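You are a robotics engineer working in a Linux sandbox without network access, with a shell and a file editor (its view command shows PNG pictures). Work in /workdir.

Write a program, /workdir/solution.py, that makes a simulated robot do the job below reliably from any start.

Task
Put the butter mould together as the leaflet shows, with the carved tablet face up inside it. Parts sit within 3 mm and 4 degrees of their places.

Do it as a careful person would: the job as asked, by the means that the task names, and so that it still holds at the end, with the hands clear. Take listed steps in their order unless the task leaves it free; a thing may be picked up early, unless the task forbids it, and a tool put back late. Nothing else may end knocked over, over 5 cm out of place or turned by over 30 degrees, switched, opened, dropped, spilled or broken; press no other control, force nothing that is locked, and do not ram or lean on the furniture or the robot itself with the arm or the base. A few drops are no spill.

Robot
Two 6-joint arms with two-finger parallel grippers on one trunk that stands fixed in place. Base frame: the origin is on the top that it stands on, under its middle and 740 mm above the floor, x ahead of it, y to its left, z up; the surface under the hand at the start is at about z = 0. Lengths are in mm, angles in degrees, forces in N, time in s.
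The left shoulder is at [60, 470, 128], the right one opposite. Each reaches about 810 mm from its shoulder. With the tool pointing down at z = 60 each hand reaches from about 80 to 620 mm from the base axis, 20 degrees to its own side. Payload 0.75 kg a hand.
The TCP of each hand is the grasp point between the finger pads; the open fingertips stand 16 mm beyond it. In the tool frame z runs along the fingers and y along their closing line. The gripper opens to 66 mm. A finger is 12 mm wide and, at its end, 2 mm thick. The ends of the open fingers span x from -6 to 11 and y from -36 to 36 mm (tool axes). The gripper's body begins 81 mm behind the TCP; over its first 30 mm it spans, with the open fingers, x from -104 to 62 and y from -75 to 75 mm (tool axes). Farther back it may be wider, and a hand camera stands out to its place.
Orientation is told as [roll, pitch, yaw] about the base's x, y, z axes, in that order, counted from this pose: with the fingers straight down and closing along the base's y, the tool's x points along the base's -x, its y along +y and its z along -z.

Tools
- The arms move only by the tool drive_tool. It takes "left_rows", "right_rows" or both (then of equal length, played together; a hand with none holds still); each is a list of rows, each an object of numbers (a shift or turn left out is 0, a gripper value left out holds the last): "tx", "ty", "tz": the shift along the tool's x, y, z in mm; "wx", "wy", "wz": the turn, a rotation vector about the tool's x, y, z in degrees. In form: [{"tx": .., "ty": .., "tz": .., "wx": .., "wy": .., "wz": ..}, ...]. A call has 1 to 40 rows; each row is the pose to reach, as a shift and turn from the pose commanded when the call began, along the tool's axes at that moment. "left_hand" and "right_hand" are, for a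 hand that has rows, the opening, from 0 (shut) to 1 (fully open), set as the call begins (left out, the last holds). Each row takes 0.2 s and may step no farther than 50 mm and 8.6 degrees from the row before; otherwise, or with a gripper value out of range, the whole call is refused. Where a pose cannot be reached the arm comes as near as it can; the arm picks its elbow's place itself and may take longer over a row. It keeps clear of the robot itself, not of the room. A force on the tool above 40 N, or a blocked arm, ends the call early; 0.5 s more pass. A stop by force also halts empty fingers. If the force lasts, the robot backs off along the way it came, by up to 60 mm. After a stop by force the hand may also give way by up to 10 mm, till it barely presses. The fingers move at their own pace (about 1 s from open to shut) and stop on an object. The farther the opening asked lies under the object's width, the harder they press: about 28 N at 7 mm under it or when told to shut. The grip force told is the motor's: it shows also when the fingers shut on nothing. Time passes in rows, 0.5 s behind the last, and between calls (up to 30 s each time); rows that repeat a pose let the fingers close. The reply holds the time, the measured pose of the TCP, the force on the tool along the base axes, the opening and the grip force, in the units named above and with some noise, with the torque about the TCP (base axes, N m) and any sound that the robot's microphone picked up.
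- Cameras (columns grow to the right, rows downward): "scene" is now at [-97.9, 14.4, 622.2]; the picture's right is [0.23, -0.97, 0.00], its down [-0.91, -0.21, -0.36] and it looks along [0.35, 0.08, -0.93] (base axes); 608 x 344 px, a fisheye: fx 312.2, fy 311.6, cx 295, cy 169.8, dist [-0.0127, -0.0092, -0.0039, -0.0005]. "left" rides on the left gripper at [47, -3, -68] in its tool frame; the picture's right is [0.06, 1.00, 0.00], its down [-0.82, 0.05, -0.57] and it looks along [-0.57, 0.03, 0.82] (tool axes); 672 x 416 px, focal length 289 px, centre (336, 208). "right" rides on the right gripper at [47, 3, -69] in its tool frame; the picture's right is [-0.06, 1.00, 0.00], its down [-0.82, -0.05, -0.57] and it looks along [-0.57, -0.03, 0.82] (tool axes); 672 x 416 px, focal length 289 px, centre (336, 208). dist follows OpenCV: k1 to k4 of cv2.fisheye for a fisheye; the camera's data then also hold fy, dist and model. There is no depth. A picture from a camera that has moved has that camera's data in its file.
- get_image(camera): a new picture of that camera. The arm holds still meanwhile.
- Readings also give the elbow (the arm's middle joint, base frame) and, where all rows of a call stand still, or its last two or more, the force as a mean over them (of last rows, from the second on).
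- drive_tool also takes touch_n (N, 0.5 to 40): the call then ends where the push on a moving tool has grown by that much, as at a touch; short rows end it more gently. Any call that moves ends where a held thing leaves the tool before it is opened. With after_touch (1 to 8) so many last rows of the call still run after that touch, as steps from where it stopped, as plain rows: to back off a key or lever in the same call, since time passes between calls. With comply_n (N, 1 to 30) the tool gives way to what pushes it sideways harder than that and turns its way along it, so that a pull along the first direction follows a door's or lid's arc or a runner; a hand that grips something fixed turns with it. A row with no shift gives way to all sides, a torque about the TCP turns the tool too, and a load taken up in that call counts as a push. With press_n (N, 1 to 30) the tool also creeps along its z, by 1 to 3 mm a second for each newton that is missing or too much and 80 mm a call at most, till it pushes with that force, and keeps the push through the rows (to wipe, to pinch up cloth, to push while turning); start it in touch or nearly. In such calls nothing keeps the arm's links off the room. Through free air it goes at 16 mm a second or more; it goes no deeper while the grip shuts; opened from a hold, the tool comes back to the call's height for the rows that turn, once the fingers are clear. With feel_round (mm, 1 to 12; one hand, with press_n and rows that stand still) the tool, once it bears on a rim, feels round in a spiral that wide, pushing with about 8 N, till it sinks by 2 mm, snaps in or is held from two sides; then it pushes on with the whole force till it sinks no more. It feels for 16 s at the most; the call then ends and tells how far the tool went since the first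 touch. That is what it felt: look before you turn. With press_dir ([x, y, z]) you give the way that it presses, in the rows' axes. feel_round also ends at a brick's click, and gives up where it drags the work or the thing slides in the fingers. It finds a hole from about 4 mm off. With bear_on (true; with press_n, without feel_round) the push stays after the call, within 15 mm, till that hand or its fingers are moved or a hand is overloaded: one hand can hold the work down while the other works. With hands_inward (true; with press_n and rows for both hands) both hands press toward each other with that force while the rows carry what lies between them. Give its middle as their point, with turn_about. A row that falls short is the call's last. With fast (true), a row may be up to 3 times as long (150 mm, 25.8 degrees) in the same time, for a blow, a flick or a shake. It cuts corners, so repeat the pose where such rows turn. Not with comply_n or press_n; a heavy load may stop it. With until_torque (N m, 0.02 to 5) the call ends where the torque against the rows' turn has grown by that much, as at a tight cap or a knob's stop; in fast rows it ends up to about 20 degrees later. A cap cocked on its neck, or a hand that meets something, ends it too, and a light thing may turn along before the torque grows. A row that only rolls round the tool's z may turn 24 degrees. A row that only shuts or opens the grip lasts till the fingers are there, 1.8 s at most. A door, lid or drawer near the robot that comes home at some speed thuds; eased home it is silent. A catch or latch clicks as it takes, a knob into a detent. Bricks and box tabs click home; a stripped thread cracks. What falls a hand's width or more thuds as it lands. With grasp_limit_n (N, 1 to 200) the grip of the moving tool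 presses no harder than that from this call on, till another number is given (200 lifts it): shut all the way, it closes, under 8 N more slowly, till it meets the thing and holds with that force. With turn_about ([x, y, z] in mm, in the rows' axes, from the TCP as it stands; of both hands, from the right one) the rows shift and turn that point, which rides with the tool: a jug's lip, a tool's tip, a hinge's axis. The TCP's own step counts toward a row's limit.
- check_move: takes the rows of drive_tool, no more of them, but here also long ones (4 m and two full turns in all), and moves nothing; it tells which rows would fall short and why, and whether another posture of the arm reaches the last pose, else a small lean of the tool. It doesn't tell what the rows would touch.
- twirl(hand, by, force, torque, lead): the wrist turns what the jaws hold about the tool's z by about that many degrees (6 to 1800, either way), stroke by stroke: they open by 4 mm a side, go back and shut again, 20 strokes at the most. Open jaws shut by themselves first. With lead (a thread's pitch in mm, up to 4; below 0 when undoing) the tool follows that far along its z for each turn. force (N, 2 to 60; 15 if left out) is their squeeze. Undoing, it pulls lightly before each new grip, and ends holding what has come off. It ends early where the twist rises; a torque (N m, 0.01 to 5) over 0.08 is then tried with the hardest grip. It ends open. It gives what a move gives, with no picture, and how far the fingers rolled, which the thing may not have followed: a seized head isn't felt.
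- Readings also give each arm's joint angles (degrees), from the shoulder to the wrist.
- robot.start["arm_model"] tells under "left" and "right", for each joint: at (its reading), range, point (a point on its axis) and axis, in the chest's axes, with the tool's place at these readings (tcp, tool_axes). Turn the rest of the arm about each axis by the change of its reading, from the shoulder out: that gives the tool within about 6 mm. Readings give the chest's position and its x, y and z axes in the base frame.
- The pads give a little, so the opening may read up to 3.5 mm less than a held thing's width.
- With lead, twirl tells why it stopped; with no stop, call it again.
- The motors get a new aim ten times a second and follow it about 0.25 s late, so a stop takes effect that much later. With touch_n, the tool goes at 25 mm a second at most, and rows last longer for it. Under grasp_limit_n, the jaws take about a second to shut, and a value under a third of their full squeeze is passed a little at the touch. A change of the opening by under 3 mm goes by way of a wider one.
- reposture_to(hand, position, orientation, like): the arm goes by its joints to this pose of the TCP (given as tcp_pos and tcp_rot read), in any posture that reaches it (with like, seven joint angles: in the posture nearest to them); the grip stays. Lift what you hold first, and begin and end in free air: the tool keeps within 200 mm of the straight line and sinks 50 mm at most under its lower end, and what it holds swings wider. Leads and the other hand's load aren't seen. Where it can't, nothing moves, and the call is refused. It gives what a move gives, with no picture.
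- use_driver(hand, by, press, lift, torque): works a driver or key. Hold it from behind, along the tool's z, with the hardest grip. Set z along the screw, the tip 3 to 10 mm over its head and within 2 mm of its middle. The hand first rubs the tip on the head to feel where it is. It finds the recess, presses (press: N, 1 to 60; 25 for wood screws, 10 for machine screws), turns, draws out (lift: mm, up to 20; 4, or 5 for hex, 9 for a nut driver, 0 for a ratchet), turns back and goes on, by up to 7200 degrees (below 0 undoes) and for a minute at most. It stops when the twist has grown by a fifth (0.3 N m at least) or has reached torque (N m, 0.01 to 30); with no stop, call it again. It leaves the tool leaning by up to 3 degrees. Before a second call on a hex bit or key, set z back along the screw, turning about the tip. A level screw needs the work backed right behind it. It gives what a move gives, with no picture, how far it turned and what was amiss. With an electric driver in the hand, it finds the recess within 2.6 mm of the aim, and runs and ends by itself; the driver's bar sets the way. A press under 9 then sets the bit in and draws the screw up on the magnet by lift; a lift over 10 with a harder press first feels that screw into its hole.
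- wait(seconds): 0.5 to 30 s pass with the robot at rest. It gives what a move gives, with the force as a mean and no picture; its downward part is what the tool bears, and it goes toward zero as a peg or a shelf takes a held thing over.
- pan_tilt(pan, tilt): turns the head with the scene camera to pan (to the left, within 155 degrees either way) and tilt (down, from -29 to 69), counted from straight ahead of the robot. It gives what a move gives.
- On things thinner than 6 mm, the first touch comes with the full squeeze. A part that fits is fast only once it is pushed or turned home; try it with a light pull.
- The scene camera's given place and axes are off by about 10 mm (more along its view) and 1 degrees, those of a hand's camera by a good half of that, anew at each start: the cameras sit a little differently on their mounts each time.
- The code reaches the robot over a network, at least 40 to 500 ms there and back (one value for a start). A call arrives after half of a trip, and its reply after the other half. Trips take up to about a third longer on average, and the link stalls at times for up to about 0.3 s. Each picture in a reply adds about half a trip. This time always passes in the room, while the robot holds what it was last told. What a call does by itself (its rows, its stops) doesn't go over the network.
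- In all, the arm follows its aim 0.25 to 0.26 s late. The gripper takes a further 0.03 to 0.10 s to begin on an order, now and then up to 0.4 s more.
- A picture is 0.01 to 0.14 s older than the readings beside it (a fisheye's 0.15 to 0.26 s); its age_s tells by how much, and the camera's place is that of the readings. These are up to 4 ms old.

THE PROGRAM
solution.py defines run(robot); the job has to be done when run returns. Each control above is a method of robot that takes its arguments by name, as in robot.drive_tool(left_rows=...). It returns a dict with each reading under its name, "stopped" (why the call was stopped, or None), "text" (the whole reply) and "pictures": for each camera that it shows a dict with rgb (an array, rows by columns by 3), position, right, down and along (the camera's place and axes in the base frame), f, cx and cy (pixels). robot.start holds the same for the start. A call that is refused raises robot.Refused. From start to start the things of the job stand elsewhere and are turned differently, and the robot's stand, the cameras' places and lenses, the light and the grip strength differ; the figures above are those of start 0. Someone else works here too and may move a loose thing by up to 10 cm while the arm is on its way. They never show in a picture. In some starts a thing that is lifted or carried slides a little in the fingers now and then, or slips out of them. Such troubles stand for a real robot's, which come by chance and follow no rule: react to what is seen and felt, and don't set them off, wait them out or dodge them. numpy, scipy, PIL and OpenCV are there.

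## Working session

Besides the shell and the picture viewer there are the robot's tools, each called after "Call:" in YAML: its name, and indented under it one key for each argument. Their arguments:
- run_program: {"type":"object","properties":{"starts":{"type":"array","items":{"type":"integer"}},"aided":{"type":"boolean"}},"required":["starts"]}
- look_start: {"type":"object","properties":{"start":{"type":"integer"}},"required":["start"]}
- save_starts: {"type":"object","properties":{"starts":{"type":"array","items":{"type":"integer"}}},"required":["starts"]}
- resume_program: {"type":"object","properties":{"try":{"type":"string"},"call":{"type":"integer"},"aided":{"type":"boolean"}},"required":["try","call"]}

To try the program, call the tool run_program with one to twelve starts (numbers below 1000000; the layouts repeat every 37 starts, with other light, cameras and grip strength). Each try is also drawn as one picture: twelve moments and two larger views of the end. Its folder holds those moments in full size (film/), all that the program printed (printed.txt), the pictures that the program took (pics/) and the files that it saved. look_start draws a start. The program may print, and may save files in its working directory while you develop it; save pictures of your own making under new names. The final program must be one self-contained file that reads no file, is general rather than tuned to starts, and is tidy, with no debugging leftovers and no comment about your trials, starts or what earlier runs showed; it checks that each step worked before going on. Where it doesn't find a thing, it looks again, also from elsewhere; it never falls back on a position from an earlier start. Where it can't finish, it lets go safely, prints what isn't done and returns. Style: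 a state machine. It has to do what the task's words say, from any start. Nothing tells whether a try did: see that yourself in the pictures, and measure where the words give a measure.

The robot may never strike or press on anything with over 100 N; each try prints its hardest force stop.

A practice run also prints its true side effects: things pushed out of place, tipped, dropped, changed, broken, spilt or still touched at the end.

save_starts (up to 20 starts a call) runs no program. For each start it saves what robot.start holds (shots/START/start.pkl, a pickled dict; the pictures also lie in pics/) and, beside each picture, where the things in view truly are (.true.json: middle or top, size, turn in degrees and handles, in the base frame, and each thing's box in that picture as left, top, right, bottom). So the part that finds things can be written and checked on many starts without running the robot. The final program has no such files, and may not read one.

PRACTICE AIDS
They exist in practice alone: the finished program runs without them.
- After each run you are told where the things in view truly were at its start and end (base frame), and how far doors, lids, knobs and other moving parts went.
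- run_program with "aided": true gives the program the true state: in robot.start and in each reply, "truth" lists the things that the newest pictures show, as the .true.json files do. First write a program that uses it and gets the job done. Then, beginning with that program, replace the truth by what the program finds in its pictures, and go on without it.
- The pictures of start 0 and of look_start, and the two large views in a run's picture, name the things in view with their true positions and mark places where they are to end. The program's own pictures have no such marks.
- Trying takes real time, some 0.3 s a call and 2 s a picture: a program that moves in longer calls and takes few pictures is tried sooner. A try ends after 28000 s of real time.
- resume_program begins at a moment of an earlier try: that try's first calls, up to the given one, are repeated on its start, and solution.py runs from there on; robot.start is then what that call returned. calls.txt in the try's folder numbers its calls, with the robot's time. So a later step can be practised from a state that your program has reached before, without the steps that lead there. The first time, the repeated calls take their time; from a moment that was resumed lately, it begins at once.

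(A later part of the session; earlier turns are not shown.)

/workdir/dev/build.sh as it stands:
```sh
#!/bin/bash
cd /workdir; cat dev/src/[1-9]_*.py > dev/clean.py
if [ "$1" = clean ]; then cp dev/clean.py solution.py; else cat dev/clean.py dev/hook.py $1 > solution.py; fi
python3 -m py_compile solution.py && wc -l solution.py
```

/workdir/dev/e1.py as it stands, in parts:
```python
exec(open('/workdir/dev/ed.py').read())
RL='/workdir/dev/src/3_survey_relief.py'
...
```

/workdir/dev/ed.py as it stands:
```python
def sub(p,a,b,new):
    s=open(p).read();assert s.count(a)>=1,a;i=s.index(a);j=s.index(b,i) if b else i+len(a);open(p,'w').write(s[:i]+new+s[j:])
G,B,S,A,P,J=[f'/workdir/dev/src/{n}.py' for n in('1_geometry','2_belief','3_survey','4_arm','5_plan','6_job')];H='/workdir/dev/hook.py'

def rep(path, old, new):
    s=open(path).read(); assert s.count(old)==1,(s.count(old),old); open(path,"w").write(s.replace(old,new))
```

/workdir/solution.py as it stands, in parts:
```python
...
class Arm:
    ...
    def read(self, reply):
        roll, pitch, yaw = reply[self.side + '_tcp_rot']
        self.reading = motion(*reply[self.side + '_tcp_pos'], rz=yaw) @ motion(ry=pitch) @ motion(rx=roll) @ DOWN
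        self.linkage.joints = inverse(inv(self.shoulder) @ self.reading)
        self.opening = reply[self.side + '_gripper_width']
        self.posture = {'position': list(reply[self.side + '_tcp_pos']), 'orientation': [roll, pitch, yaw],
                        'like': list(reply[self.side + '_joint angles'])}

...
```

```bash
cd /workdir; cat dev/src/6_job.py
```

```text
# ---------------------------------------------------------------- the job

class State(Enum):
    PREPARE = auto()
    SURVEY = auto()
    SEARCH = auto()
    CHOOSE = auto()
    INSPECT = auto()
    DRAG = auto()
    PUSH = auto()
    GRASP = auto()
    OFFER = auto()
    TAKE_OVER = auto()
    CARRY = auto()
    SET_DOWN = auto()
    AIM = auto()
    ENTER = auto()
    SEAT = auto()
    LIFT_OUT = auto()
    RELEASE = auto()
    CHECK = auto()
    RETREAT = auto()
    PUT_DOWN = auto()
    FINISH = auto()
    DONE = auto()


PATIENCE = 16
BASE_MOVES = 3
SHIFTS = 5
ENTRY_TRIES = 4
AWKWARD = 6
# Places to look at a part from: the turn round it, and the shift and height from its grasp.
VIEWS = ((0, 45, 110), (0, 20, 85), (0, 70, 95), (180, 45, 100),
         (0, -10, 120), (180, 10, 120), (90, 45, 110), (-90, 45, 110))
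# How often the hand cameras look for a lost thing, and where if nothing else hints at a place.
LOOKS = 10
SPOTS = [np.array((x, y)) for x in (330., 130.) for y in (0, 260, -260)]


class Job:
    """The state machine. Each state is a method that returns the next state."""

    def __init__(self, robot):
        self.robot, self.belief = robot, Belief()
        self.scene = Scene(robot, self.belief)
        self.arms = [Arm(robot, self.belief, self.scene, side) for side in ('left', 'right')]
        self.arms[0].partner, self.arms[1].partner = self.arms[::-1]
        self.placed = {}
        self.plan, self.corner, self.entries = None, None, 0
        self.handed_over, self.pushed, self.shifts = set(), Counter(), []
        self.tries, self.reason = Counter(), 'too many tries'

    def run(self, state=State.PREPARE):
        while state is not State.DONE:
            try:
                state = getattr(self, state.name.lower())()
            except (Trouble, self.robot.Refused) as trouble:
                state = self.recover(state, trouble)

    def patient(self):
        """Count a try at the present step, and tell whether another is worth making."""
        self.tries[len(self.placed)] += 1
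        return self.tries[len(self.placed)] < PATIENCE

    def left_to_do(self):
        """The kinds of part that aren't in place yet, in the leaflet's order."""
        return list((Counter(ORDER) - Counter(part.kind for part in self.placed)).elements())

    def recover(self, state, trouble):
        """Note what a trouble tells about the things, and choose how to go on."""
        self.reason = str(trouble)
        part, holding = self.plan and self.plan.part, any(arm.held is not None for arm in self.arms)
        if isinstance(trouble, Missing) and state is State.INSPECT:
            self.tries['missing', part] += 1
            stray = part is not self.scene.base and (part in self.scene.strays or self.tries['missing', part] > 2)
            if stray or part.parent is None:
                self.scene.lose(part, stray)
        if state is State.CHOOSE and not holding:
            for stray in self.scene.strays:
                self.scene.lose(stray)
                self.tries['looks', stray] += 1
        if not self.patient():
            return State.FINISH if state is State.PUT_DOWN else State.PUT_DOWN
        if not all(arm.calibrated for arm in self.arms):
            return State.PREPARE
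        if state is State.CHOOSE and holding:
            return State.PUT_DOWN
        if state in (State.ENTER, State.SEAT) and self.plan.arm.held is not None and self.deep():
            return State.RELEASE
        idle = self.plan is None or state in (State.SEARCH, State.CHOOSE, State.RETREAT)
        return State.SURVEY if idle else State.RETREAT

    def retreat(self):
        """Take the working hand up and out of whatever it is in."""
        arm = self.plan.arm
        if arm.held is None:
            arm.set_fingers(max(arm.opening, grip_of(self.plan.part).opening))
        arm.rise(45)
        self.straighten()
        return State.SURVEY

    def put_down(self):
        """Lower what a hand holds till it touches, on a free place if there is one, however it hangs in the fingers."""
        for arm in self.arms:
            if arm.held is not None:
                with suppress(Trouble, self.robot.Refused):
                    self.plan = self.plan_table([arm], [arm.held])
                    arm.travel(self.tool_for(2 * ABOVE))
                for _ in range(4):
                    arm.press([arm.pose()] * 25, 3)
                part, arm.held = arm.held, None
                self.scene.lose(part, stray=True)
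                arm.set_fingers(grip_of(part).opening)
                arm.rise(60)
        return State.SURVEY if self.patient() else State.FINISH

    def finish(self):
        for arm in self.arms:
            with suppress(Trouble, self.robot.Refused):
                arm.park()
        if self.left_to_do():
            print('Not in place: %s (%s).' % (', '.join(self.left_to_do()), self.reason))
        else:
            print('The butter mould is together.')
        return State.DONE

    # ---- finding things and planning

    def prepare(self):
        """Take both hands out of the head camera's way, and learn how their cameras sit."""
        self.scene.survey()
        for arm, swing in itertools.product(self.arms, (25, -10, 60)):
            if not arm.calibrated:
                arm.bend()
                arm.travel(arm.rest_pose(swing), margin=60)
                arm.calibrate()
        if not all(arm.calibrated for arm in self.arms):
            raise Trouble('the fingers were not seen')
        return State.SURVEY

    def survey(self):
        """Find all things with the head camera; what doesn't show may be hidden by an arm."""
        for swing in (25, 100, -10):
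            for arm in self.arms:
                arm.park(swing)
            self.scene.survey()
            if self.scene.lost <= self.scene.strays:
                break
        return State.SEARCH if self.scene.missed() else State.CHOOSE

    def search(self):
        """Look for lost things with the hand cameras; strays first, as they may hide others from the head."""
        for thing in sorted(self.scene.things, key=lambda thing: thing not in self.scene.strays):
            if thing in self.scene.lost and self.scene.missed():
                self.look_for(thing)
                for arm in self.arms:
                    arm.park()
                if self.scene.lost - self.scene.strays:
                    self.scene.survey()
        if self.scene.missed():
            self.tries[len(self.placed)] += 3
            raise Trouble('not found: ' + ', '.join(self.scene.missed()))
        return State.CHOOSE

    def look_for(self, thing):
        """Look where a thing was last, where the head camera saw wood, and elsewhere; each time from another side."""
        last, box = thing.pose()[:2, 3], self.scene.outline(thing)[0]
        spots = [last, *self.scene.spots, last, *SPOTS]
        twins = [other for other in self.scene.known() if other.kind == thing.kind and other not in self.placed]
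        for _ in range(LOOKS):
            spot = spots.pop(0) if spots else last
            options = lookouts(self.scene, [arm for arm in self.arms if arm.held is None], spot)
            if not options:
                continue
            arm, poses = options[self.tries['looks', thing] % len(options)]
            arm.partner.park()
            relief = Relief(arm.camera, arm.scan(poses))
            # A like part that has come to lean in its rack mustn't be taken for the lost one.
            berths = [placed_boxes(twin.pose(), twin.shape.hulls + [[0, -12, 0], [0, 12, 0]]) for twin in twins]
            pose = relief.locate(box, join_boxes([self.scene.obstacles(), *berths]))
            if pose is not None and norm(apply(pose, box.mean(0))[:2] - spot) > 60:
                spots.insert(0, apply(pose, box.mean(0))[:2])
            elif pose is not None and self.identify(arm, thing, pose, .7):
                return
            else:
                self.tries['looks', thing] += 1

    def identify(self, arm, thing, pose, least):
        """Decide by the arm's last picture which way round a thing lies that is about at this pose."""
        if not self.scene.place(arm.camera, arm.picture, thing, self.scene.alike(thing, pose), least):
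            return False
        arm.look(thing)
        base = self.scene.base
        within = inv(base.pose()) @ thing.pose()
        if any(distance(seat, within) < 15 for seat in self.free_seats(thing.kind)):
            thing.attach(base, within, (1.5, 1, 1.5, 2, 2, 1))
        return True

    def choose(self):
        """Plan the next step of the leaflet. Of two like parts a stray comes last, unless it lies on the mould."""
        if not self.left_to_do():
            return State.FINISH
        if not self.patient():
            return State.PUT_DOWN
        base, kind = self.scene.base, self.left_to_do()[0]
        for arm in self.arms:
            if arm.held is not None:
                return self.go_on(arm, kind)
        parts = [part for part in self.scene.all(kind) if part not in self.placed]
        mould = placed_boxes(base.pose(), [block(216, 124, 0, RIM)])
        parts = [part for part in parts if gaps([part.pose()], part.shape.hulls, mould)[0] < 5] or parts
        tidy = [part for part in parts if part not in self.scene.strays]
        with suppress(Trouble):
            if tidy:
                self.plan = self.plan_base() or self.plan_part(self.arms, tidy)
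                return State.INSPECT
        part = min(parts, key=lambda part: part in tidy)
        self.plan, _ = self.plan_rescue(self.arms, part)
        self.scene.strays.add(part)
        return State.INSPECT

    def go_on(self, arm, kind):
        """Plan anew for the part that a hand still holds."""
        part = arm.held
        part.jog()
        arm.look(part)
        if part.fallen():
            self.plan, _ = self.plan_rescue([arm], part)
            return State.OFFER
        seats = self.free_seats(kind) if part.kind == kind and part not in self.scene.strays else []
        self.plan = best_plan(self.scene, [arm], [part], self.scene.base, seats) or self.plan_table([arm], [part])
        return State.CARRY

    def plan_base(self):
        """How to bring the empty base to where the arms can work on it; None if it stays."""
        base = self.scene.base
        if self.tries['base'] < BASE_MOVES and not any(thing.parent is base for thing in self.scene.things):
            for site in base_sites(self.scene, self.arms)[:150]:
                if distance(site, base.pose()) < 1:
                    break
                plan = best_plan(self.scene, self.arms, [base], None, either_way('base', site))
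                if plan is not None:
                    return plan
        return None

    def plan_part(self, arms, parts):
        """How to fit one of the parts, or first to set it down where that is easier."""
        base = self.scene.base
        plan = best_plan(self.scene, arms, parts, base, self.free_seats(parts[0].kind))
        if plan is None:
            return self.plan_table(arms, parts)
        if plan.cost > AWKWARD and plan.part not in self.handed_over and plan.part.parent is not base:
            with suppress(Trouble):
                return min(plan, self.plan_table(arms, [plan.part]), key=lambda plan: plan.cost)
        return plan

    def plan_table(self, arms, parts):
        """How to set one of the parts down where it can be taken on easily."""
        plans = []
        for part in parts:
            for rank, place in enumerate(shared_places(self.scene, self.arms, part)[:100]):
                plan = best_plan(self.scene, arms, [part], None, [place])
                if plan is not None:
                    plans.append(plan._replace(cost=plan.cost + self.onward_cost(part, place) + rank / 20))
                if plans and min(plan.cost for plan in plans) < rank / 10 + AWKWARD:
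                    break
        if not plans:
            raise Trouble('no arm can bring the %s on' % parts[0].kind)
        return min(plans, key=lambda plan: plan.cost)

    def plan_rescue(self, arms, part):
        """How to lift a stray part, or first to shift it to where there is room for that; and which it is."""
        lift, tried = None, [plan for plan in self.shifts if plan.part is part]
        with suppress(Trouble):
            if part.fallen():
                lift = best_offer(self.scene, arms, part)
            else:
                lift = (self.plan_part if part.stands() else self.plan_table)(arms, [part])
        cramped = lift is None
        if lift is not None and part.lie in FLAT:
            _, room = straddle(self.scene, lift.arm, part, lift.grasp)
            cramped = lift.cost > AWKWARD + 3 * len(tried) or room < 5 - 4 * len(tried)
        if cramped and part.parent is None and len(tried) < SHIFTS:
            shift, behind = best_shift(self.scene, arms, part, tried)
            if shift is not None:
                return shift, State.PUSH if behind else State.DRAG
        if lift is None:
            raise Trouble('there is no way to lift the %s' % part.kind)
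        return lift, State.GRASP

    def onward_cost(self, part, place):
        """What it would cost to fit a part from a place on the table."""
        now, part.parent, part.value = (part.parent, part.value), None, place
        plan = best_plan(self.scene, self.arms, [part], self.scene.base, self.free_seats(part.kind))
        part.parent, part.value = now
        return 2 * HAND_OVER if plan is None else plan.cost

    def free_seats(self, kind):
        taken = [seat for part, seat in self.placed.items() if part.kind == kind]
        return [turned for seat in SEATS.get(kind, ()) for turned in either_way(kind, seat)
                if all(norm(seat[:3, 3] - other[:3, 3]) > 20 for other in taken)]

    def view(self, enough):
        """Look at the part from above, and from elsewhere until it is seen and that is enough."""
        _, arm, part, grasp, _, _ = self.plan
        looks = 0
        for turn, shift, height in VIEWS:
            pose = part.footprint() @ motion(rz=turn) @ part.rest() @ grasp @ motion(x=shift)
            pose = arm.within_reach(raised(pose, height))
            if looks < 3 and arm.reaches(pose) and arm.clearance([pose], FULL_OPENING)[0] > 10:
                looks += 1
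                arm.travel(pose, margin=35, opening=FULL_OPENING)
                with suppress(Missing):
                    arm.look(part, *[self.scene.base] * (part.parent is self.scene.base))
                    if enough() or looks == 3:
                        return
        raise Missing('the %s is not where it was seen' % part.kind)

    def inspect(self):
        """Look at the part closely, and choose the grasp anew with what that shows."""
        _, arm, part, _, _, _ = self.plan
        if part in self.scene.strays:
            self.view(lambda: True)
            if not self.identify(arm, part, part.pose(), SEEN):
< truncated lines 328-330 >
...):
                return state
        self.view(lambda: part.kind != 'side' or part.grooves > .8)
        _, _, _, _, parent, seat = self.plan
        seats = either_way(part.kind, seat) if parent is None else self.free_seats(part.kind)
        if part.parent is parent is not None:
            seats = [min(seats, key=lambda place: distance(place, part.value))]
        plan = best_plan(self.scene, [arm], [part], parent, seats)
        if plan is None:
            raise Trouble('there is no way to grasp the %s' % part.kind)
        self.plan = plan
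        return State.GRASP

    # ---- moving a part

    def hover(self, arm, part, grasp, grip, up):
        """Bring the open fingers before their grasp, from the side that is up in the part's frame."""
        def before(length):
            return part.pose() @ motion(*np.multiply(up, grip.depth + length)) @ grasp

        arm.travel(before(30), opening=grip.opening)
        for _ in range(3):
            arm.settle(before(10))
            arm.look(part)
            miss = six(inv(before(10)) @ arm.pose())
            if norm(miss[:2]) < 3 and norm(miss[3:]) < 1.5:
                break

    def drag(self):
        """Set the fingertips on a part that can't be grasped, and draw it into the open."""
        arm = self.plan.arm
        way = self.begin_shift(3)
        arm.press([arm.pose()] * 15, 5)
        arm.press(arm.through([arm.pose(), way @ arm.pose()], 3.5, 1), 5)
        arm.rise(50)
        return State.SURVEY

    def push(self):
        """Set the fingertips behind a part that can't be grasped, and push it into the open."""
        arm = self.plan.arm
        way = self.begin_shift(0)
        arm.slide(way @ arm.pose(), 5.)
        arm.slide(arm.pose() @ motion(*-8 * way[:3, 3] @ arm.pose()[:3, :3] / norm(way[:3, 3])), 4.)
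        arm.rise(50)
        return State.SURVEY

    def begin_shift(self, height):
        """Lower the fingertips to a height over their place at the part; gives the way that they have to go."""
        _, arm, part, grasp, _, seat = self.plan
        self.shifts.append(self.plan)
        start, way = part.pose() @ grasp, seat @ inv(part.pose())
        depth = max(0, apply(part.pose(), corners_of(part.shape.bounds))[:, 2].max() - apply(start, TIP)[2])
        self.hover(arm, part, grasp, grip_of(part)._replace(opening=DRAG_OPENING, depth=depth), part.pose()[2, :3])
        arm.slide(raised(part.pose() @ grasp, height), 2.)
        part.value = motion(*.8 * way[:3, 3]) @ part.pose()
        self.scene.lose(part, stray=True)
        return motion(*way[:3, 3])

    def grasp(self):
        _, arm, part, grasp, parent, _ = self.plan
        grip = grip_of(part)
        self.hover(arm, part, grasp, grip, part.rest()[2, :3])
        if part.lie in FLAT:
            way, _ = straddle(self.scene, arm, part, grasp)
            arm.settle(way[0], 2.)
            arm.follow(arm.through(way, 1., 1.))
        else:
            way = [part.pose() @ grasp]
            arm.slide(way[0], 4., shake=True)
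        if not arm.sinks_to(way[-1]):
            raise Trouble('the fingers did not get round the %s' % part.kind)
        stuck = part.parent is parent is not None and self.deep() and self.pushed[part] < 2
        # An end is all but square: only where it stands free is it plain which way round it is.
        if part.kind != 'end' or part.stands():
            self.scene.strays.discard(part)
        arm.take(part, grasp, grip.width)
        self.entries = 0
        if stuck:
            self.pushed[part] += 1
            return State.SEAT
        arm.rise(8 if part.kind == 'base' else 25)
        return State.OFFER if part.fallen() else State.CARRY

    def offer(self):
        """Hold a fallen board up aslant."""
        _, arm, part, _, _, seat = self.plan
        part.swivel(2, 1)
        arm.look(part)
        arm.travel(seat @ inv(part.value))
        part.swivel(1, .5)
        arm.look(part)
        return State.TAKE_OVER

    def take_over(self):
        """Take the offered board by its top edge with the other hand, to stand it on the table."""
        _, giver, part, _, _, _ = self.plan
        arm, grip = giver.partner, GRIPS[part.kind]
        grasp = take_over_grasp(arm, part, part.pose(), inv(part.value))
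        if grasp is None:
            raise Trouble('the other hand cannot take the %s' % part.kind)
        try:
            arm.travel(part.pose() @ motion(z=90) @ grasp @ motion(x=20), opening=grip.opening)
            arm.look(part)
            self.hover(arm, part, grasp, grip, (0, 0, 1))
            arm.slide(part.pose() @ grasp, 4., shake=True)
            arm.take(part, grasp, grip.width)
        except Trouble:
            arm.set_fingers(grip.opening)
            arm.withdraw(60)
            arm.park()
            raise
        opening, giver.held, part.lie = grip_of(part).opening, None, UPRIGHT
        giver.set_fingers(opening)
        giver.withdraw(60)
        giver.park()
        part.swivel(2, 1)
        arm.look(part)
        self.plan = self.plan_table([arm], [part])
        return State.CARRY

    def target(self, level=0):
        """Where the part has to go, in the light of how the sides stand at a level over their feet."""
        _, _, part, _, parent, seat = self.plan
        if parent is None:
            return seat
        sides = [side for side in self.placed if side.kind == 'side']
        if part.kind == 'side' or len(sides) < 2:
            return parent.pose() @ seat
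        right, left = sorted((apply(side.value, [seat[0, 3] * np.sign(side.value[0, 0]), 0, level]) for side in sides),
                             key=lambda mark: mark[1])
        between = planar(*(left + right)[:2] / 2, heading(left - right) - 90)
        return parent.pose() @ between @ motion(x=-seat[0, 3]) @ seat

    def tool_for(self, height):
        return raised(self.target(), height) @ inv(self.plan.part.value)

    def tool_leaning(self, corner, place):
        return self.target(SIDE_HEIGHT) @ leaning(self.plan.part.kind, corner, *place) @ inv(self.plan.part.value)

    def miss(self):
        """How the part stands from its target, in the target's axes."""
        return six(inv(self.target()) @ self.plan.part.pose())

    def heights(self):
        return corner_heights(self.plan.part.kind, motion(*self.miss()))

    def deep(self):
        """Whether the part is so far inside its seat that it may be let go, and shouldn't be pulled out."""
        kind, miss = self.plan.part.kind, self.miss()
        beside_grooves = kind == 'end' and miss[2] > 6 and abs(miss[1]) > 2.3
        return self.heights().max() < .6 * ENTRIES[kind].rim and norm(miss[:2]) < 8 and not beside_grooves

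    def carry(self):
        _, arm, part, _, parent, seat = self.plan
        part.swivel(2, .5)
        if parent is None:
            height, margin = (8, 14) if part.kind == 'base' else (ABOVE, CLEARANCE)
            arm.travel(self.tool_for(height), margin)
            arm.look(part)
            return State.SET_DOWN
        entry = ENTRIES[part.kind]
        for view in self.views_past(arm, parent) if part.kind == 'rammer' else [self.tool_for(entry.top + 32)]:
            arm.travel(arm.within_reach(view))
            arm.look(part, parent)

        def awkwardness(corner):
            unseen = apply(part.value, np.multiply(entry.corner, [*corner, 1]))[0] < 0
            return unseen + strain(arm.stretch(self.tool_leaning(corner, entry.approach[0])))

        corners = sorted(leading_corners(seat), key=awkwardness)
        corners = [corner for corner in corners if awkwardness(corner) < awkwardness(corners[0]) + 10]
        self.corner = corners[self.entries % len(corners)]
        return State.AIM

    def views_past(self, arm, base):
        """Poses to the left and right of the mould from which it shows best past the held part."""
        views = []
        for sign in BOTH:
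            poses = [raised(self.tool_for(0) @ motion(x, sign * y), 60) for x in (-15, 15, 45) for y in (70, 100, 130)]
            room = arm.clearance(poses, arm.opening)
            poses = [pose for pose, gap in zip(poses, room) if gap > 15 and arm.reaches(pose)]
            views += sorted(poses, key=lambda pose: arm.would_see(pose, base))[-1:]
        return sorted(views, key=lambda pose: distance(arm.pose(), pose))

    def set_down(self):
        self.push_home(4)
        if self.miss()[2] > 6:
            raise Trouble('the %s does not come down on the table' % self.plan.part.kind)
        return State.RELEASE

    def aim(self):
        """Hold the part leaning over its seat, corrected by pictures."""
        _, arm, part, _, parent, _ = self.plan
        corner, place = self.corner, ENTRIES[part.kind].approach[0]
        if norm(self.miss()[:2]) > 10:
            above = arm.within_reach(raised(self.tool_leaning(corner, place), 15))
            if norm(self.miss()[:2]) > 50:
                arm.travel(above, margin=12)
            else:
                arm.slide(above, 10)
        for last in (False, False, False, True):
            arm.settle(self.tool_leaning(corner, place), 2.)
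            part.swivel(.3, .1)
            arm.look(part, parent)
            miss = six(inv(self.tool_leaning(corner, place) @ part.value) @ part.pose())
            if last or norm(miss[:2]) < 1.2 and norm(miss[3:]) < 1 and miss[2] > -3:
                break
            arm.rise(6)
        return State.ENTER

    def enter(self):
        """Bring the leading corner into the opening, slide it to the walls and level the part."""
        _, arm, part, _, _, _ = self.plan
        entry, corner = ENTRIES[part.kind], self.corner
        self.entries += 1
        way = [self.tool_leaning(corner, place) for place in entry.approach[1:] + entry.sweep]
        down = len(entry.approach) - 1
        arm.follow(arm.through([arm.pose()] + way[:down], 1.5, 1))
        if entry.sweep:
            sweep = arm.through(way[down - 1:], .7, 1.2)
            arm.press(sweep[:1] * 6 + sweep + sweep[-1:] * 4, 2.2)
        self.look_in_touch()
        return State.SEAT

    def seat(self):
        """Push the part home. One that is still on the rim gets a light wiggle only."""
        kind = self.plan.part.kind
        entry = ENTRIES[kind]
        for again in range(3):
            if self.heights().max() < entry.rim - 2:
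                self.push_home(3.5 + again, np.multiply(entry.wiggle, again > 0))
            elif again == 0 and any(entry.wiggle):
                self.push_home(2.2, entry.wiggle)
            else:
                break
            self.look_in_touch()
            if sits(kind, motion(*self.miss()), 1.4):
                return State.RELEASE
        return State.RELEASE if self.deep() else State.LIFT_OUT

    def push_home(self, push, wiggle=(0, 0)):
        """Hold the part square over its place and push it down till it sinks no more."""
        _, arm, part, _, parent, seat = self.plan
        outward = 0 if parent is None else -inward(seat) * ENTRIES[part.kind].outward
        shifts = np.array([(-1, 0), (1, 0), (0, 0), (0, -1), (0, 1), (0, 0)]) * wiggle
        for _ in range(5):
            height = self.miss()[2]
            way = [self.target() @ motion(x, y + outward, height) @ inv(part.value) for x, y in shifts]
            poses = arm.through([arm.pose()] + way, 1, 1)
            arm.press(poses + poses[-1:] * int(np.clip(height / 2.5, 4, 20)), push)
            shifts = shifts[-1:]
            if height - self.miss()[2] < 1.5 or self.miss()[2] < 0:
                break

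    def lean_of(self, part):
        """How far a part that is in place can lean: only a side does, and little under a clamp."""
        if part.kind != 'side':
            return 0
        return 2.5 if any(other.kind == 'clamp' for other in self.placed) else 8

    def look_in_touch(self):
        """Look at a part that touches the mould, and so may have turned in the fingers and moved it."""
        _, arm, part, _, parent, _ = self.plan
        part.swivel(3, .4)
        parent.loosen((1.5, 1.5, 0, 0, 0, .7))
        for other in self.placed:
            other.loosen((.3, .3, .1, .3 + self.lean_of(other) / 3.5, .1, .2))
        arm.look(part, parent)
        if self.heights().min() < -3:
            # Nothing sinks below its seat, so the fit is wrong; the highest corner is all that counts.
            level = raised(self.target(), max(0, self.heights().max()))
            part.attach(arm.tool, inv(arm.pose()) @ level, (2, 1, 2, 1, 3, 1))

    def straighten(self):
        """Parts that are in place rest on their seats once nothing touches them, but may stay leaning."""
        for part, seat in self.placed.items():
            limits = np.array([1, 1, 0, self.lean_of(part), 0, 1])
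            rest = np.clip(six(inv(seat) @ part.value), -limits, limits)
            part.attach(part.parent, seat @ motion(*rest), (.5, .5, .2, .5 + limits[3] / 8, .1, .3))

    def lift_out(self):
        """Take the part off the rim for another try; after several, set it down to grasp it anew."""
        _, arm, part, _, parent, _ = self.plan
        arm.rise(max(8, ENTRIES[part.kind].top + 12 - self.heights().min()), 3.)
        parent.loosen((1.5, 1.5, 0, 0, 0, .7))
        self.straighten()
        if self.entries >= ENTRY_TRIES:
            self.plan = self.plan_table([arm], [part])
        return State.CARRY

    def release(self):
        _, arm, part, _, parent, seat = self.plan
        pose = part.pose()
        arm.held = None
        if parent is None:
            part.attach(None, planar(*pose[:2, 3], heading(pose[:, 0])), (2, 2, .2, .1, .1, 1.5))
            self.tries['base'] += part.kind == 'base'
            self.handed_over.add(part)
        else:
            half = six(inv(parent.pose() @ seat) @ pose) / 2
            part.attach(parent, seat @ motion(*half), np.hypot(half, (1, 1, 1.5, 1.5, 1, .6)))
            parent.loosen((1, 1, 0, 0, 0, .5))
            self.straighten()
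        arm.set_fingers(GRIPS[part.kind].opening)
        arm.rise(GRIPS[part.kind].depth + 25)
        return State.CHECK

    def check(self):
        """See that the part stays where it was put, and that those it doesn't lock still sit right."""
        _, _, part, _, parent, seat = self.plan
        if parent is None:
            self.view(lambda: True)
            return State.SURVEY
        seats = {**self.placed, part: seat}
        loose = [other for other in seats if other.kind == part.kind or (other.kind, part.kind) == ('side', 'end')]

        def amiss():
            return [other for other in loose if not sits(other.kind, inv(seats[other]) @ other.value)]

        self.view(lambda: not amiss())
        wrong = [part] if part in amiss() else amiss()
        self.placed = {other: place for other, place in seats.items() if other not in wrong}
        self.straighten()
        if wrong:
            raise Trouble('the %s does not sit right' % wrong[0].kind)
        return State.SURVEY


def run(robot):
    Job(robot).run()
```

```bash
cd /workdir; python3 - <<'E'
exec(open('/workdir/dev/ed.py').read())
rep(J, """        self.reason = str(trouble)
        part, holding""", """        self.reason = str(trouble)
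        print('Held up in state %s: %s.' % (state.name, self.reason))
        part, holding""")
E
dev/build.sh clean; diff solution.py dev/solution_040.py; cp solution.py dev/solution_041.py; cp -r dev/src dev/src_041; python3 -c "import solution"; cat dev/ev.py; cat dev/ends.py; ls runs | tail -3
```

```text
2392 solution.py
1807d1806
<         print('Held up in state %s: %s.' % (state.name, self.reason))
# rows: start; base x y yaw; then tablet, side, end, clamp, side, end, clamp, rammer as x y z yaw
import sys,numpy as np
K=['tablet','side','end','clamp','side','end','clamp','rammer']
for l in sys.stdin:
    if not l.strip():continue
    p=[np.array(s.split(),float) for s in l.split(';')];n=int(p[0][0]);bx,by,ba=p[1]
    c,s=np.cos(np.radians(ba)),np.sin(np.radians(ba));out=[];seen=set()
    for k,(x,y,z,a) in zip(K,p[2:]):
        u,v=c*(x-bx)+s*(y-by),-s*(x-bx)+c*(y-by)
        su,sv,sz,sa={'tablet':(0,0,30,0),'side':(0,33*np.sign(v),51,0 if v<0 else 180),'end':(54*np.sign(u),0,55,90),'clamp':(74*np.sign(u),0,76,0),'rammer':(0,0,97,0)}[k]
        per=360 if k=='side' else 180
        out.append((np.linalg.norm([u-su,v-sv,z-sz]),abs((a-ba-sa+per/2)%per-per/2),k));seen.add((k,su,sv))
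    d=max(out);a=max(out,key=lambda o:o[1])
    print(n,'OK ' if d[0]<=3 and a[1]<=4 and len(seen)==8 else 'BAD',f'worst {d[0]:.1f} mm ({d[2]}), {a[1]:.0f} deg ({a[2]})',' '.join(f'{o[0]:.1f}' for o in out))
# montage of the last hand pictures of each try of a run
import sys,glob,cv2,numpy as np
ims=[]
for d in sorted(glob.glob(f'/workdir/runs/{sys.argv[1]}_start*'),key=lambda d:int(d.split('start')[1])):
    f=sorted([p for p in glob.glob(d+'/pics/*.png') if 'scene' not in p],key=lambda p:int(p.split('/')[-1].split('_')[0]))[int(sys.argv[2]) if len(sys.argv)>2 else -1]
    im=cv2.imread(f);im=(255*(im/255.)**.7).astype(np.uint8);im=cv2.resize(im[:330,120:552],(360,275),interpolation=cv2.INTER_AREA)
    cv2.putText(im,d.split('start')[1],(4,20),0,.7,(0,255,255),2);ims.append(im)
while len(ims)%4:ims.append(ims[0]*0)
cv2.imwrite('/workdir/pics/a.png',np.vstack([np.hstack(ims[i:i+4]) for i in range(0,len(ims),4)]))
040_start169
040_start170
040_start171
```

Call:
run_program:
  starts: [172,173,174,175,176,177,178,179,180,181,182,183]

```text
start 172: the program ran to its end; ended at 562 s after 329 calls; force stops 0; side effects: none; picture: runs/041_start172/film.png
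truly, at the start (base frame, mm): butter mould base middle [315.0, 29.0, 14.0], turned -61.0 degrees; carved tablet middle [148.0, -219.0, 9.0], turned -52.0 degrees; grooved side middle [187.0, 285.0, 38.0], turned -57.0 degrees; end board middle [363.0, 414.0, 34.0], turned -85.0 degrees; wooden clamp middle [230.0, -426.0, 23.0], turned 48.0 degrees; grooved side middle [234.0, 316.0, 38.0], turned -57.0 degrees; end board middle [372.0, 319.0, 34.0], turned -85.0 degrees; wooden clamp middle [441.0, -352.0, 23.0], turned -158.0 degrees; butter rammer middle [368.0, -160.0, 32.0], turned 175.0 degrees; leaflet middle [564.0, 127.0, 133.0], turned -94.0 degrees; end holder middle [368.0, 366.0, 8.0], turned -85.0 degrees; side holder middle [210.0, 300.0, 8.0], turned -57.0 degrees
truly, at the end (base frame, mm): butter mould base middle [224.0, 16.0, 14.0], turned -47.0 degrees; carved tablet middle [224.0, 16.0, 30.0], turned -47.0 degrees; grooved side middle [200.0, -7.0, 51.0], turned -47.0 degrees; end board middle [261.0, -24.0, 55.0], turned -137.0 degrees; wooden clamp middle [275.0, -38.0, 76.0], turned 133.0 degrees; grooved side middle [248.0, 38.0, 51.0], turned 133.0 degrees; end board middle [187.0, 55.0, 55.0], turned -137.0 degrees; wooden clamp middle [173.0, 69.0, 76.0], turned -47.0 degrees; butter rammer middle [224.0, 16.0, 97.0], turned -47.0 degrees; end holder middle [367.0, 366.0, 8.0], turned -84.0 degrees; side holder middle [210.0, 301.0, 8.0], turned -57.0 degrees
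The butter mould is together.

start 173: the program ran to its end; ended at 677 s after 325 calls; force stops 0; side effects: none; picture: runs/041_start173/film.png
truly, at the start (base frame, mm): butter mould base middle [243.0, -59.0, 14.0], turned 72.0 degrees; carved tablet middle [179.0, -312.0, 9.0], turned 168.0 degrees; grooved side middle [149.0, 207.0, 38.0], turned -81.0 degrees; end board middle [451.0, 164.0, 34.0], turned -95.0 degrees; wooden clamp middle [251.0, -383.0, 23.0], turned -105.0 degrees; grooved side middle [204.0, 216.0, 38.0], turned -81.0 degrees; end board middle [443.0, 68.0, 34.0], turned -95.0 degrees; wooden clamp middle [327.0, -457.0, 23.0], turned 66.0 degrees; butter rammer middle [407.0, -300.0, 32.0], turned 83.0 degrees; end holder middle [447.0, 116.0, 8.0], turned -95.0 degrees; side holder middle [176.0, 212.0, 8.0], turned -81.0 degrees; leaflet middle [629.0, -148.0, 133.0], turned -81.0 degrees
truly, at the end (base frame, mm): butter mould base middle [244.0, -64.0, 14.0], turned 72.0 degrees; grooved side middle [275.0, -74.0, 51.0], turned 72.0 degrees; end board middle [260.0, -12.0, 55.0], turned -18.0 degrees; wooden clamp middle [222.0, -134.0, 76.0], turned -108.0 degrees; grooved side middle [212.0, -54.0, 51.0], turned -108.0 degrees; end board middle [227.0, -115.0, 55.0], turned 162.0 degrees; wooden clamp middle [267.0, 6.0, 76.0], turned 72.0 degrees; butter rammer middle [243.0, -65.0, 97.0], turned 72.0 degrees
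The butter mould is together.

start 174: the program ran to its end; ended at 476 s after 265 calls; force stops 0; side effects: none; picture: runs/041_start174/film.png
truly, at the start (base frame, mm): butter mould base middle [156.0, -1.0, 14.0], turned 78.0 degrees; carved tablet middle [291.0, -188.0, 9.0], turned 23.0 degrees; grooved side middle [165.0, 289.0, 38.0], turned -91.0 degrees; end board middle [293.0, 386.0, 34.0], turned -92.0 degrees; wooden clamp middle [421.0, -264.0, 23.0], turned 25.0 degrees; grooved side middle [221.0, 288.0, 38.0], turned -91.0 degrees; end board middle [290.0, 290.0, 34.0], turned -92.0 degrees; wooden clamp middle [291.0, -368.0, 23.0], turned -30.0 degrees; butter rammer middle [377.0, -12.0, 32.0], turned 145.0 degrees; end holder middle [292.0, 338.0, 8.0], turned -92.0 degrees; side holder middle [193.0, 289.0, 8.0], turned -91.0 degrees; leaflet middle [620.0, 6.0, 133.0], turned -97.0 degrees
truly, at the end (base frame, mm): butter mould base middle [156.0, -1.0, 14.0], turned 78.0 degrees; grooved side middle [124.0, 6.0, 51.0], turned -102.0 degrees; end board middle [167.0, 52.0, 55.0], turned 168.0 degrees; wooden clamp middle [141.0, -73.0, 76.0], turned 78.0 degrees; grooved side middle [189.0, -8.0, 51.0], turned 78.0 degrees; end board middle [144.0, -54.0, 55.0], turned 168.0 degrees; wooden clamp middle [171.0, 72.0, 76.0], turned 78.0 degrees; butter rammer middle [157.0, -2.0, 97.0], turned 78.0 degrees; end holder middle [291.0, 338.0, 8.0], turned -92.0 degrees; side holder middle [193.0, 289.0, 8.0], turned -91.0 degrees
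The butter mould is together.

start 175: the program ran to its end; ended at 532 s after 304 calls; force stops 0; side effects: none; picture: runs/041_start175/film.png
truly, at the start (base frame, mm): butter mould base middle [158.0, -9.0, 14.0], turned 102.0 degrees; carved tablet middle [93.0, -227.0, 9.0], turned 101.0 degrees; grooved side middle [91.0, 278.0, 38.0], turned -86.0 degrees; end board middle [308.0, 303.0, 34.0], turned -108.0 degrees; wooden clamp middle [462.0, -217.0, 23.0], turned -59.0 degrees; grooved side middle [147.0, 282.0, 38.0], turned -86.0 degrees; end board middle [278.0, 212.0, 34.0], turned -108.0 degrees; wooden clamp middle [249.0, -187.0, 23.0], turned -65.0 degrees; butter rammer middle [355.0, -64.0, 32.0], turned 71.0 degrees; end holder middle [293.0, 257.0, 8.0], turned -108.0 degrees; leaflet middle [529.0, 89.0, 133.0], turned -89.0 degrees; side holder middle [119.0, 280.0, 8.0], turned -86.0 degrees
truly, at the end (base frame, mm): butter mould base middle [158.0, -9.0, 14.0], turned 101.0 degrees; carved tablet middle [158.0, -9.0, 30.0], turned 101.0 degrees; grooved side middle [126.0, -15.0, 51.0], turned -79.0 degrees; end board middle [148.0, 44.0, 55.0], turned -169.0 degrees; wooden clamp middle [144.0, 64.0, 76.0], turned -79.0 degrees; grooved side middle [191.0, -2.0, 51.0], turned 101.0 degrees; end board middle [169.0, -62.0, 55.0], turned -169.0 degrees; wooden clamp middle [173.0, -81.0, 76.0], turned -79.0 degrees; butter rammer middle [158.0, -8.0, 97.0], turned 101.0 degrees; end holder middle [291.0, 258.0, 8.0], turned -108.0 degrees; side holder middle [119.0, 281.0, 8.0], turned -86.0 degrees
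The butter mould is together.

start 176: the program ran to its end; ended at 637 s after 324 calls; force stops 0; side effects: none; picture: runs/041_start176/film.png
truly, at the start (base frame, mm): butter mould base middle [367.0, 17.0, 14.0], turned 147.0 degrees; carved tablet middle [221.0, -207.0, 9.0], turned 90.0 degrees; grooved side middle [183.0, 328.0, 38.0], turned -125.0 degrees; end board middle [426.0, 388.0, 34.0], turned -56.0 degrees; wooden clamp middle [148.0, -38.0, 23.0], turned -42.0 degrees; grooved side middle [229.0, 296.0, 38.0], turned -125.0 degrees; end board middle [479.0, 308.0, 34.0], turned -56.0 degrees; wooden clamp middle [236.0, -303.0, 23.0], turned 67.0 degrees; butter rammer middle [380.0, -231.0, 32.0], turned 83.0 degrees; side holder middle [206.0, 312.0, 8.0], turned -125.0 degrees; end holder middle [452.0, 348.0, 8.0], turned -56.0 degrees; leaflet middle [624.0, -49.0, 133.0], turned -85.0 degrees
truly, at the end (base frame, mm): butter mould base middle [290.0, 32.0, 14.0], turned 135.0 degrees; carved tablet middle [290.0, 32.0, 30.0], turned 135.0 degrees; grooved side middle [267.0, 8.0, 51.0], turned -45.0 degrees; end board middle [251.0, 70.0, 55.0], turned -135.0 degrees; wooden clamp middle [342.0, -20.0, 76.0], turned -45.0 degrees; grooved side middle [313.0, 55.0, 51.0], turned 135.0 degrees; end board middle [329.0, -6.0, 55.0], turned -135.0 degrees; wooden clamp middle [237.0, 83.0, 76.0], turned 135.0 degrees; butter rammer middle [291.0, 32.0, 97.0], turned 136.0 degrees; end holder middle [451.0, 348.0, 8.0], turned -56.0 degrees; side holder middle [205.0, 313.0, 8.0], turned -125.0 degrees
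The butter mould is together.

start 177: the program ran to its end; ended at 549 s after 296 calls; force stops 0; side effects: none; picture: runs/041_start177/film.png
truly, at the start (base frame, mm): butter mould base middle [184.0, 22.0, 14.0], turned -57.0 degrees; carved tablet middle [205.0, -247.0, 9.0], turned -163.0 degrees; grooved side middle [182.0, 280.0, 38.0], turned -87.0 degrees; end board middle [320.0, 362.0, 34.0], turned -78.0 degrees; wooden clamp middle [330.0, -378.0, 23.0], turned 38.0 degrees; grooved side middle [238.0, 284.0, 38.0], turned -87.0 degrees; end board middle [339.0, 268.0, 34.0], turned -78.0 degrees; wooden clamp middle [113.0, -155.0, 23.0], turned -69.0 degrees; butter rammer middle [354.0, -203.0, 32.0], turned -50.0 degrees; leaflet middle [564.0, 54.0, 133.0], turned -82.0 degrees; end holder middle [329.0, 315.0, 8.0], turned -78.0 degrees; side holder middle [210.0, 282.0, 8.0], turned -87.0 degrees
truly, at the end (base frame, mm): butter mould base middle [184.0, 22.0, 14.0], turned -58.0 degrees; carved tablet middle [183.0, 22.0, 30.0], turned 122.0 degrees; grooved side middle [156.0, 4.0, 51.0], turned -58.0 degrees; end board middle [154.0, 68.0, 55.0], turned -148.0 degrees; wooden clamp middle [144.0, 85.0, 76.0], turned 122.0 degrees; grooved side middle [212.0, 40.0, 51.0], turned 122.0 degrees; end board middle [213.0, -24.0, 55.0], turned -148.0 degrees; wooden clamp middle [223.0, -40.0, 76.0], turned -58.0 degrees; butter rammer middle [183.0, 23.0, 97.0], turned 122.0 degrees; end holder middle [329.0, 315.0, 8.0], turned -78.0 degrees; side holder middle [209.0, 283.0, 8.0], turned -86.0 degrees
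Held up in state GRASP: the tablet is not where it was seen.
The butter mould is together.

start 178: the program ran to its end; ended at 619 s after 335 calls; force stops 0; side effects: none; picture: runs/041_start178/film.png
truly, at the start (base frame, mm): butter mould base middle [166.0, 46.0, 14.0], turned -74.0 degrees; carved tablet middle [348.0, 123.0, 9.0], turned 171.0 degrees; grooved side middle [262.0, 356.0, 38.0], turned -89.0 degrees; end board middle [462.0, 354.0, 34.0], turned -104.0 degrees; wooden clamp middle [328.0, -460.0, 23.0], turned 31.0 degrees; grooved side middle [318.0, 357.0, 38.0], turned -89.0 degrees; end board middle [438.0, 261.0, 34.0], turned -104.0 degrees; wooden clamp middle [354.0, 23.0, 23.0], turned -56.0 degrees; butter rammer middle [291.0, -281.0, 32.0], turned -14.0 degrees; end holder middle [450.0, 307.0, 8.0], turned -104.0 degrees; side holder middle [290.0, 356.0, 8.0], turned -89.0 degrees; leaflet middle [626.0, 1.0, 133.0], turned -94.0 degrees
truly, at the end (base frame, mm): butter mould base middle [150.0, 30.0, 14.0], turned -74.0 degrees; carved tablet middle [150.0, 30.0, 30.0], turned 106.0 degrees; grooved side middle [118.0, 20.0, 51.0], turned -74.0 degrees; end board middle [135.0, 81.0, 55.0], turned -164.0 degrees; wooden clamp middle [170.0, -42.0, 76.0], turned 106.0 degrees; grooved side middle [182.0, 38.0, 51.0], turned 106.0 degrees; end board middle [165.0, -23.0, 55.0], turned -164.0 degrees; wooden clamp middle [129.0, 100.0, 76.0], turned -74.0 degrees; butter rammer middle [150.0, 28.0, 97.0], turned 106.0 degrees; side holder middle [288.0, 357.0, 8.0], turned -89.0 degrees; end holder middle [449.0, 308.0, 8.0], turned -104.0 degrees
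Held up in state GRASP: the tablet is not where it was seen.
Held up in state GRASP: the tablet slipped from the fingers.
The butter mould is together.

start 179: the program ran to its end; ended at 617 s after 301 calls; force stops 0; side effects: none; picture: runs/041_start179/film.png
truly, at the start (base frame, mm): butter mould base middle [205.0, -64.0, 14.0], turned -102.0 degrees; carved tablet middle [146.0, -270.0, 9.0], turned 129.0 degrees; grooved side middle [136.0, 227.0, 38.0], turned -97.0 degrees; end board middle [333.0, 315.0, 34.0], turned -105.0 degrees; wooden clamp middle [424.0, -146.0, 23.0], turned 72.0 degrees; grooved side middle [192.0, 221.0, 38.0], turned -97.0 degrees; end board middle [309.0, 222.0, 34.0], turned -105.0 degrees; wooden clamp middle [460.0, -433.0, 23.0], turned -79.0 degrees; butter rammer middle [329.0, -373.0, 32.0], turned 71.0 degrees; side holder middle [164.0, 224.0, 8.0], turned -97.0 degrees; end holder middle [321.0, 269.0, 8.0], turned -105.0 degrees; leaflet middle [621.0, 53.0, 133.0], turned -90.0 degrees
truly, at the end (base frame, mm): butter mould base middle [216.0, -23.0, 14.0], turned -135.0 degrees; carved tablet middle [216.0, -23.0, 30.0], turned 45.0 degrees; grooved side middle [239.0, -47.0, 51.0], turned 45.0 degrees; end board middle [254.0, 14.0, 55.0], turned 135.0 degrees; wooden clamp middle [268.0, 29.0, 76.0], turned 45.0 degrees; grooved side middle [193.0, 0.0, 51.0], turned -135.0 degrees; end board middle [178.0, -62.0, 55.0], turned 135.0 degrees; wooden clamp middle [164.0, -76.0, 76.0], turned 45.0 degrees; butter rammer middle [214.0, -24.0, 97.0], turned 45.0 degrees; end holder middle [320.0, 269.0, 8.0], turned -105.0 degrees
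The butter mould is together.

start 180: the program ran to its end; ended at 688 s after 345 calls; force stops 0; side effects: none; picture: runs/041_start180/film.png
truly, at the start (base frame, mm): butter mould base middle [365.0, 12.0, 14.0], turned -52.0 degrees; carved tablet middle [158.0, -53.0, 9.0], turned -59.0 degrees; grooved side middle [154.0, 268.0, 38.0], turned -82.0 degrees; end board middle [367.0, 322.0, 34.0], turned -57.0 degrees; wooden clamp middle [434.0, -279.0, 23.0], turned 38.0 degrees; grooved side middle [209.0, 276.0, 38.0], turned -82.0 degrees; end board middle [420.0, 242.0, 34.0], turned -57.0 degrees; wooden clamp middle [312.0, -339.0, 23.0], turned -5.0 degrees; butter rammer middle [212.0, -229.0, 32.0], turned 160.0 degrees; end holder middle [393.0, 282.0, 8.0], turned -57.0 degrees; side holder middle [181.0, 272.0, 8.0], turned -82.0 degrees; leaflet middle [630.0, 36.0, 133.0], turned -89.0 degrees
truly, at the end (base frame, mm): butter mould base middle [269.0, 10.0, 14.0], turned -45.0 degrees; carved tablet middle [269.0, 10.0, 30.0], turned -45.0 degrees; grooved side middle [245.0, -13.0, 51.0], turned -45.0 degrees; end board middle [231.0, 49.0, 55.0], turned -135.0 degrees; wooden clamp middle [321.0, -42.0, 76.0], turned 135.0 degrees; grooved side middle [292.0, 33.0, 51.0], turned 135.0 degrees; end board middle [307.0, -28.0, 55.0], turned -135.0 degrees; wooden clamp middle [216.0, 63.0, 76.0], turned 135.0 degrees; butter rammer middle [269.0, 11.0, 97.0], turned 135.0 degrees; end holder middle [393.0, 282.0, 8.0], turned -57.0 degrees; side holder middle [181.0, 273.0, 8.0], turned -82.0 degrees
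Held up in state GRASP: the base is not where it was seen.
The butter mould is together.

start 181: the program ran to its end; ended at 828 s after 461 calls; force stops 0; side effects: none; picture: runs/041_start181/film.png
truly, at the start (base frame, mm): butter mould base middle [287.0, 109.0, 14.0], turned 26.0 degrees; carved tablet middle [221.0, -119.0, 9.0], turned -149.0 degrees; grooved side middle [215.0, 345.0, 38.0], turned -89.0 degrees; end board middle [372.0, 440.0, 34.0], turned -85.0 degrees; wooden clamp middle [375.0, -252.0, 23.0], turned 84.0 degrees; grooved side middle [271.0, 346.0, 38.0], turned -89.0 degrees; end board middle [380.0, 344.0, 34.0], turned -85.0 degrees; wooden clamp middle [223.0, -269.0, 23.0], turned 40.0 degrees; butter rammer middle [340.0, -369.0, 32.0], turned 15.0 degrees; leaflet middle [585.0, 63.0, 133.0], turned -88.0 degrees; end holder middle [376.0, 392.0, 8.0], turned -85.0 degrees; side holder middle [243.0, 345.0, 8.0], turned -89.0 degrees
truly, at the end (base frame, mm): butter mould base middle [218.0, 12.0, 14.0], turned 15.0 degrees; carved tablet middle [218.0, 12.0, 30.0], turned -165.0 degrees; grooved side middle [227.0, -20.0, 51.0], turned 15.0 degrees; end board middle [165.0, -2.0, 55.0], turned -75.0 degrees; wooden clamp middle [289.0, 31.0, 76.0], turned 15.0 degrees; grooved side middle [209.0, 44.0, 51.0], turned -165.0 degrees; end board middle [270.0, 26.0, 55.0], turned -75.0 degrees; wooden clamp middle [146.0, -8.0, 76.0], turned 15.0 degrees; butter rammer middle [218.0, 13.0, 97.0], turned 15.0 degrees; end holder middle [377.0, 392.0, 8.0], turned -85.0 degrees; side holder middle [244.0, 346.0, 8.0], turned -88.0 degrees
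Held up in state CARRY: the side slipped from the fingers.
Held up in state CARRY: the end slipped from the fingers.
The butter mould is together.

start 182: the program ran to its end; ended at 571 s after 311 calls; force stops 0; side effects: none; picture: runs/041_start182/film.png
truly, at the start (base frame, mm): butter mould base middle [295.0, 79.0, 14.0], turned 142.0 degrees; carved tablet middle [167.0, -115.0, 9.0], turned -127.0 degrees; grooved side middle [219.0, 328.0, 38.0], turned -65.0 degrees; end board middle [416.0, 429.0, 34.0], turned -85.0 degrees; wooden clamp middle [441.0, -211.0, 23.0], turned -136.0 degrees; grooved side middle [269.0, 352.0, 38.0], turned -65.0 degrees; end board middle [424.0, 333.0, 34.0], turned -85.0 degrees; wooden clamp middle [299.0, -415.0, 23.0], turned 109.0 degrees; butter rammer middle [379.0, -106.0, 32.0], turned -4.0 degrees; side holder middle [244.0, 340.0, 8.0], turned -65.0 degrees; end holder middle [420.0, 381.0, 8.0], turned -85.0 degrees; leaflet middle [595.0, 89.0, 133.0], turned -83.0 degrees
truly, at the end (base frame, mm): butter mould base middle [210.0, 24.0, 14.0], turned 150.0 degrees; carved tablet middle [210.0, 24.0, 30.0], turned -30.0 degrees; grooved side middle [193.0, -4.0, 51.0], turned -30.0 degrees; end board middle [163.0, 52.0, 55.0], turned -120.0 degrees; wooden clamp middle [146.0, 62.0, 76.0], turned -30.0 degrees; grooved side middle [226.0, 53.0, 51.0], turned 150.0 degrees; end board middle [257.0, -3.0, 55.0], turned -120.0 degrees; wooden clamp middle [274.0, -13.0, 76.0], turned 150.0 degrees; butter rammer middle [209.0, 25.0, 97.0], turned -30.0 degrees; end holder middle [420.0, 381.0, 8.0], turned -86.0 degrees; side holder middle [244.0, 340.0, 8.0], turned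 -65.0 degrees
The butter mould is together.

start 183: the program ran to its end; ended at 583 s after 301 calls; force stops 0; side effects: none; picture: runs/041_start183/film.png
truly, at the start (base frame, mm): butter mould base middle [319.0, 54.0, 14.0], turned 69.0 degrees; carved tablet middle [223.0, -174.0, 9.0], turned 127.0 degrees; grooved side middle [255.0, 348.0, 38.0], turned -94.0 degrees; end board middle [390.0, 368.0, 34.0], turned -90.0 degrees; wooden clamp middle [265.0, -329.0, 23.0], turned -95.0 degrees; grooved side middle [311.0, 345.0, 38.0], turned -94.0 degrees; end board middle [390.0, 272.0, 34.0], turned -90.0 degrees; wooden clamp middle [402.0, -337.0, 23.0], turned -41.0 degrees; butter rammer middle [456.0, -141.0, 32.0], turned -159.0 degrees; leaflet middle [533.0, 145.0, 133.0], turned -90.0 degrees; end holder middle [390.0, 320.0, 8.0], turned -90.0 degrees; side holder middle [283.0, 346.0, 8.0], turned -94.0 degrees
truly, at the end (base frame, mm): butter mould base middle [200.0, -1.0, 14.0], turned 0.0 degrees; carved tablet middle [200.0, -1.0, 30.0], turned 180.0 degrees; grooved side middle [199.0, -34.0, 51.0], turned 0.0 degrees; end board middle [254.0, -1.0, 55.0], turned -90.0 degrees; wooden clamp middle [274.0, -2.0, 76.0], turned 180.0 degrees; grooved side middle [200.0, 32.0, 51.0], turned 180.0 degrees; end board middle [146.0, -1.0, 55.0], turned -90.0 degrees; wooden clamp middle [126.0, -1.0, 76.0], turned 0.0 degrees; butter rammer middle [199.0, -1.0, 97.0], turned 180.0 degrees; side holder middle [282.0, 347.0, 8.0], turned -94.0 degrees; end holder middle [389.0, 321.0, 8.0], turned -89.0 degrees
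The butter mould is together.
```

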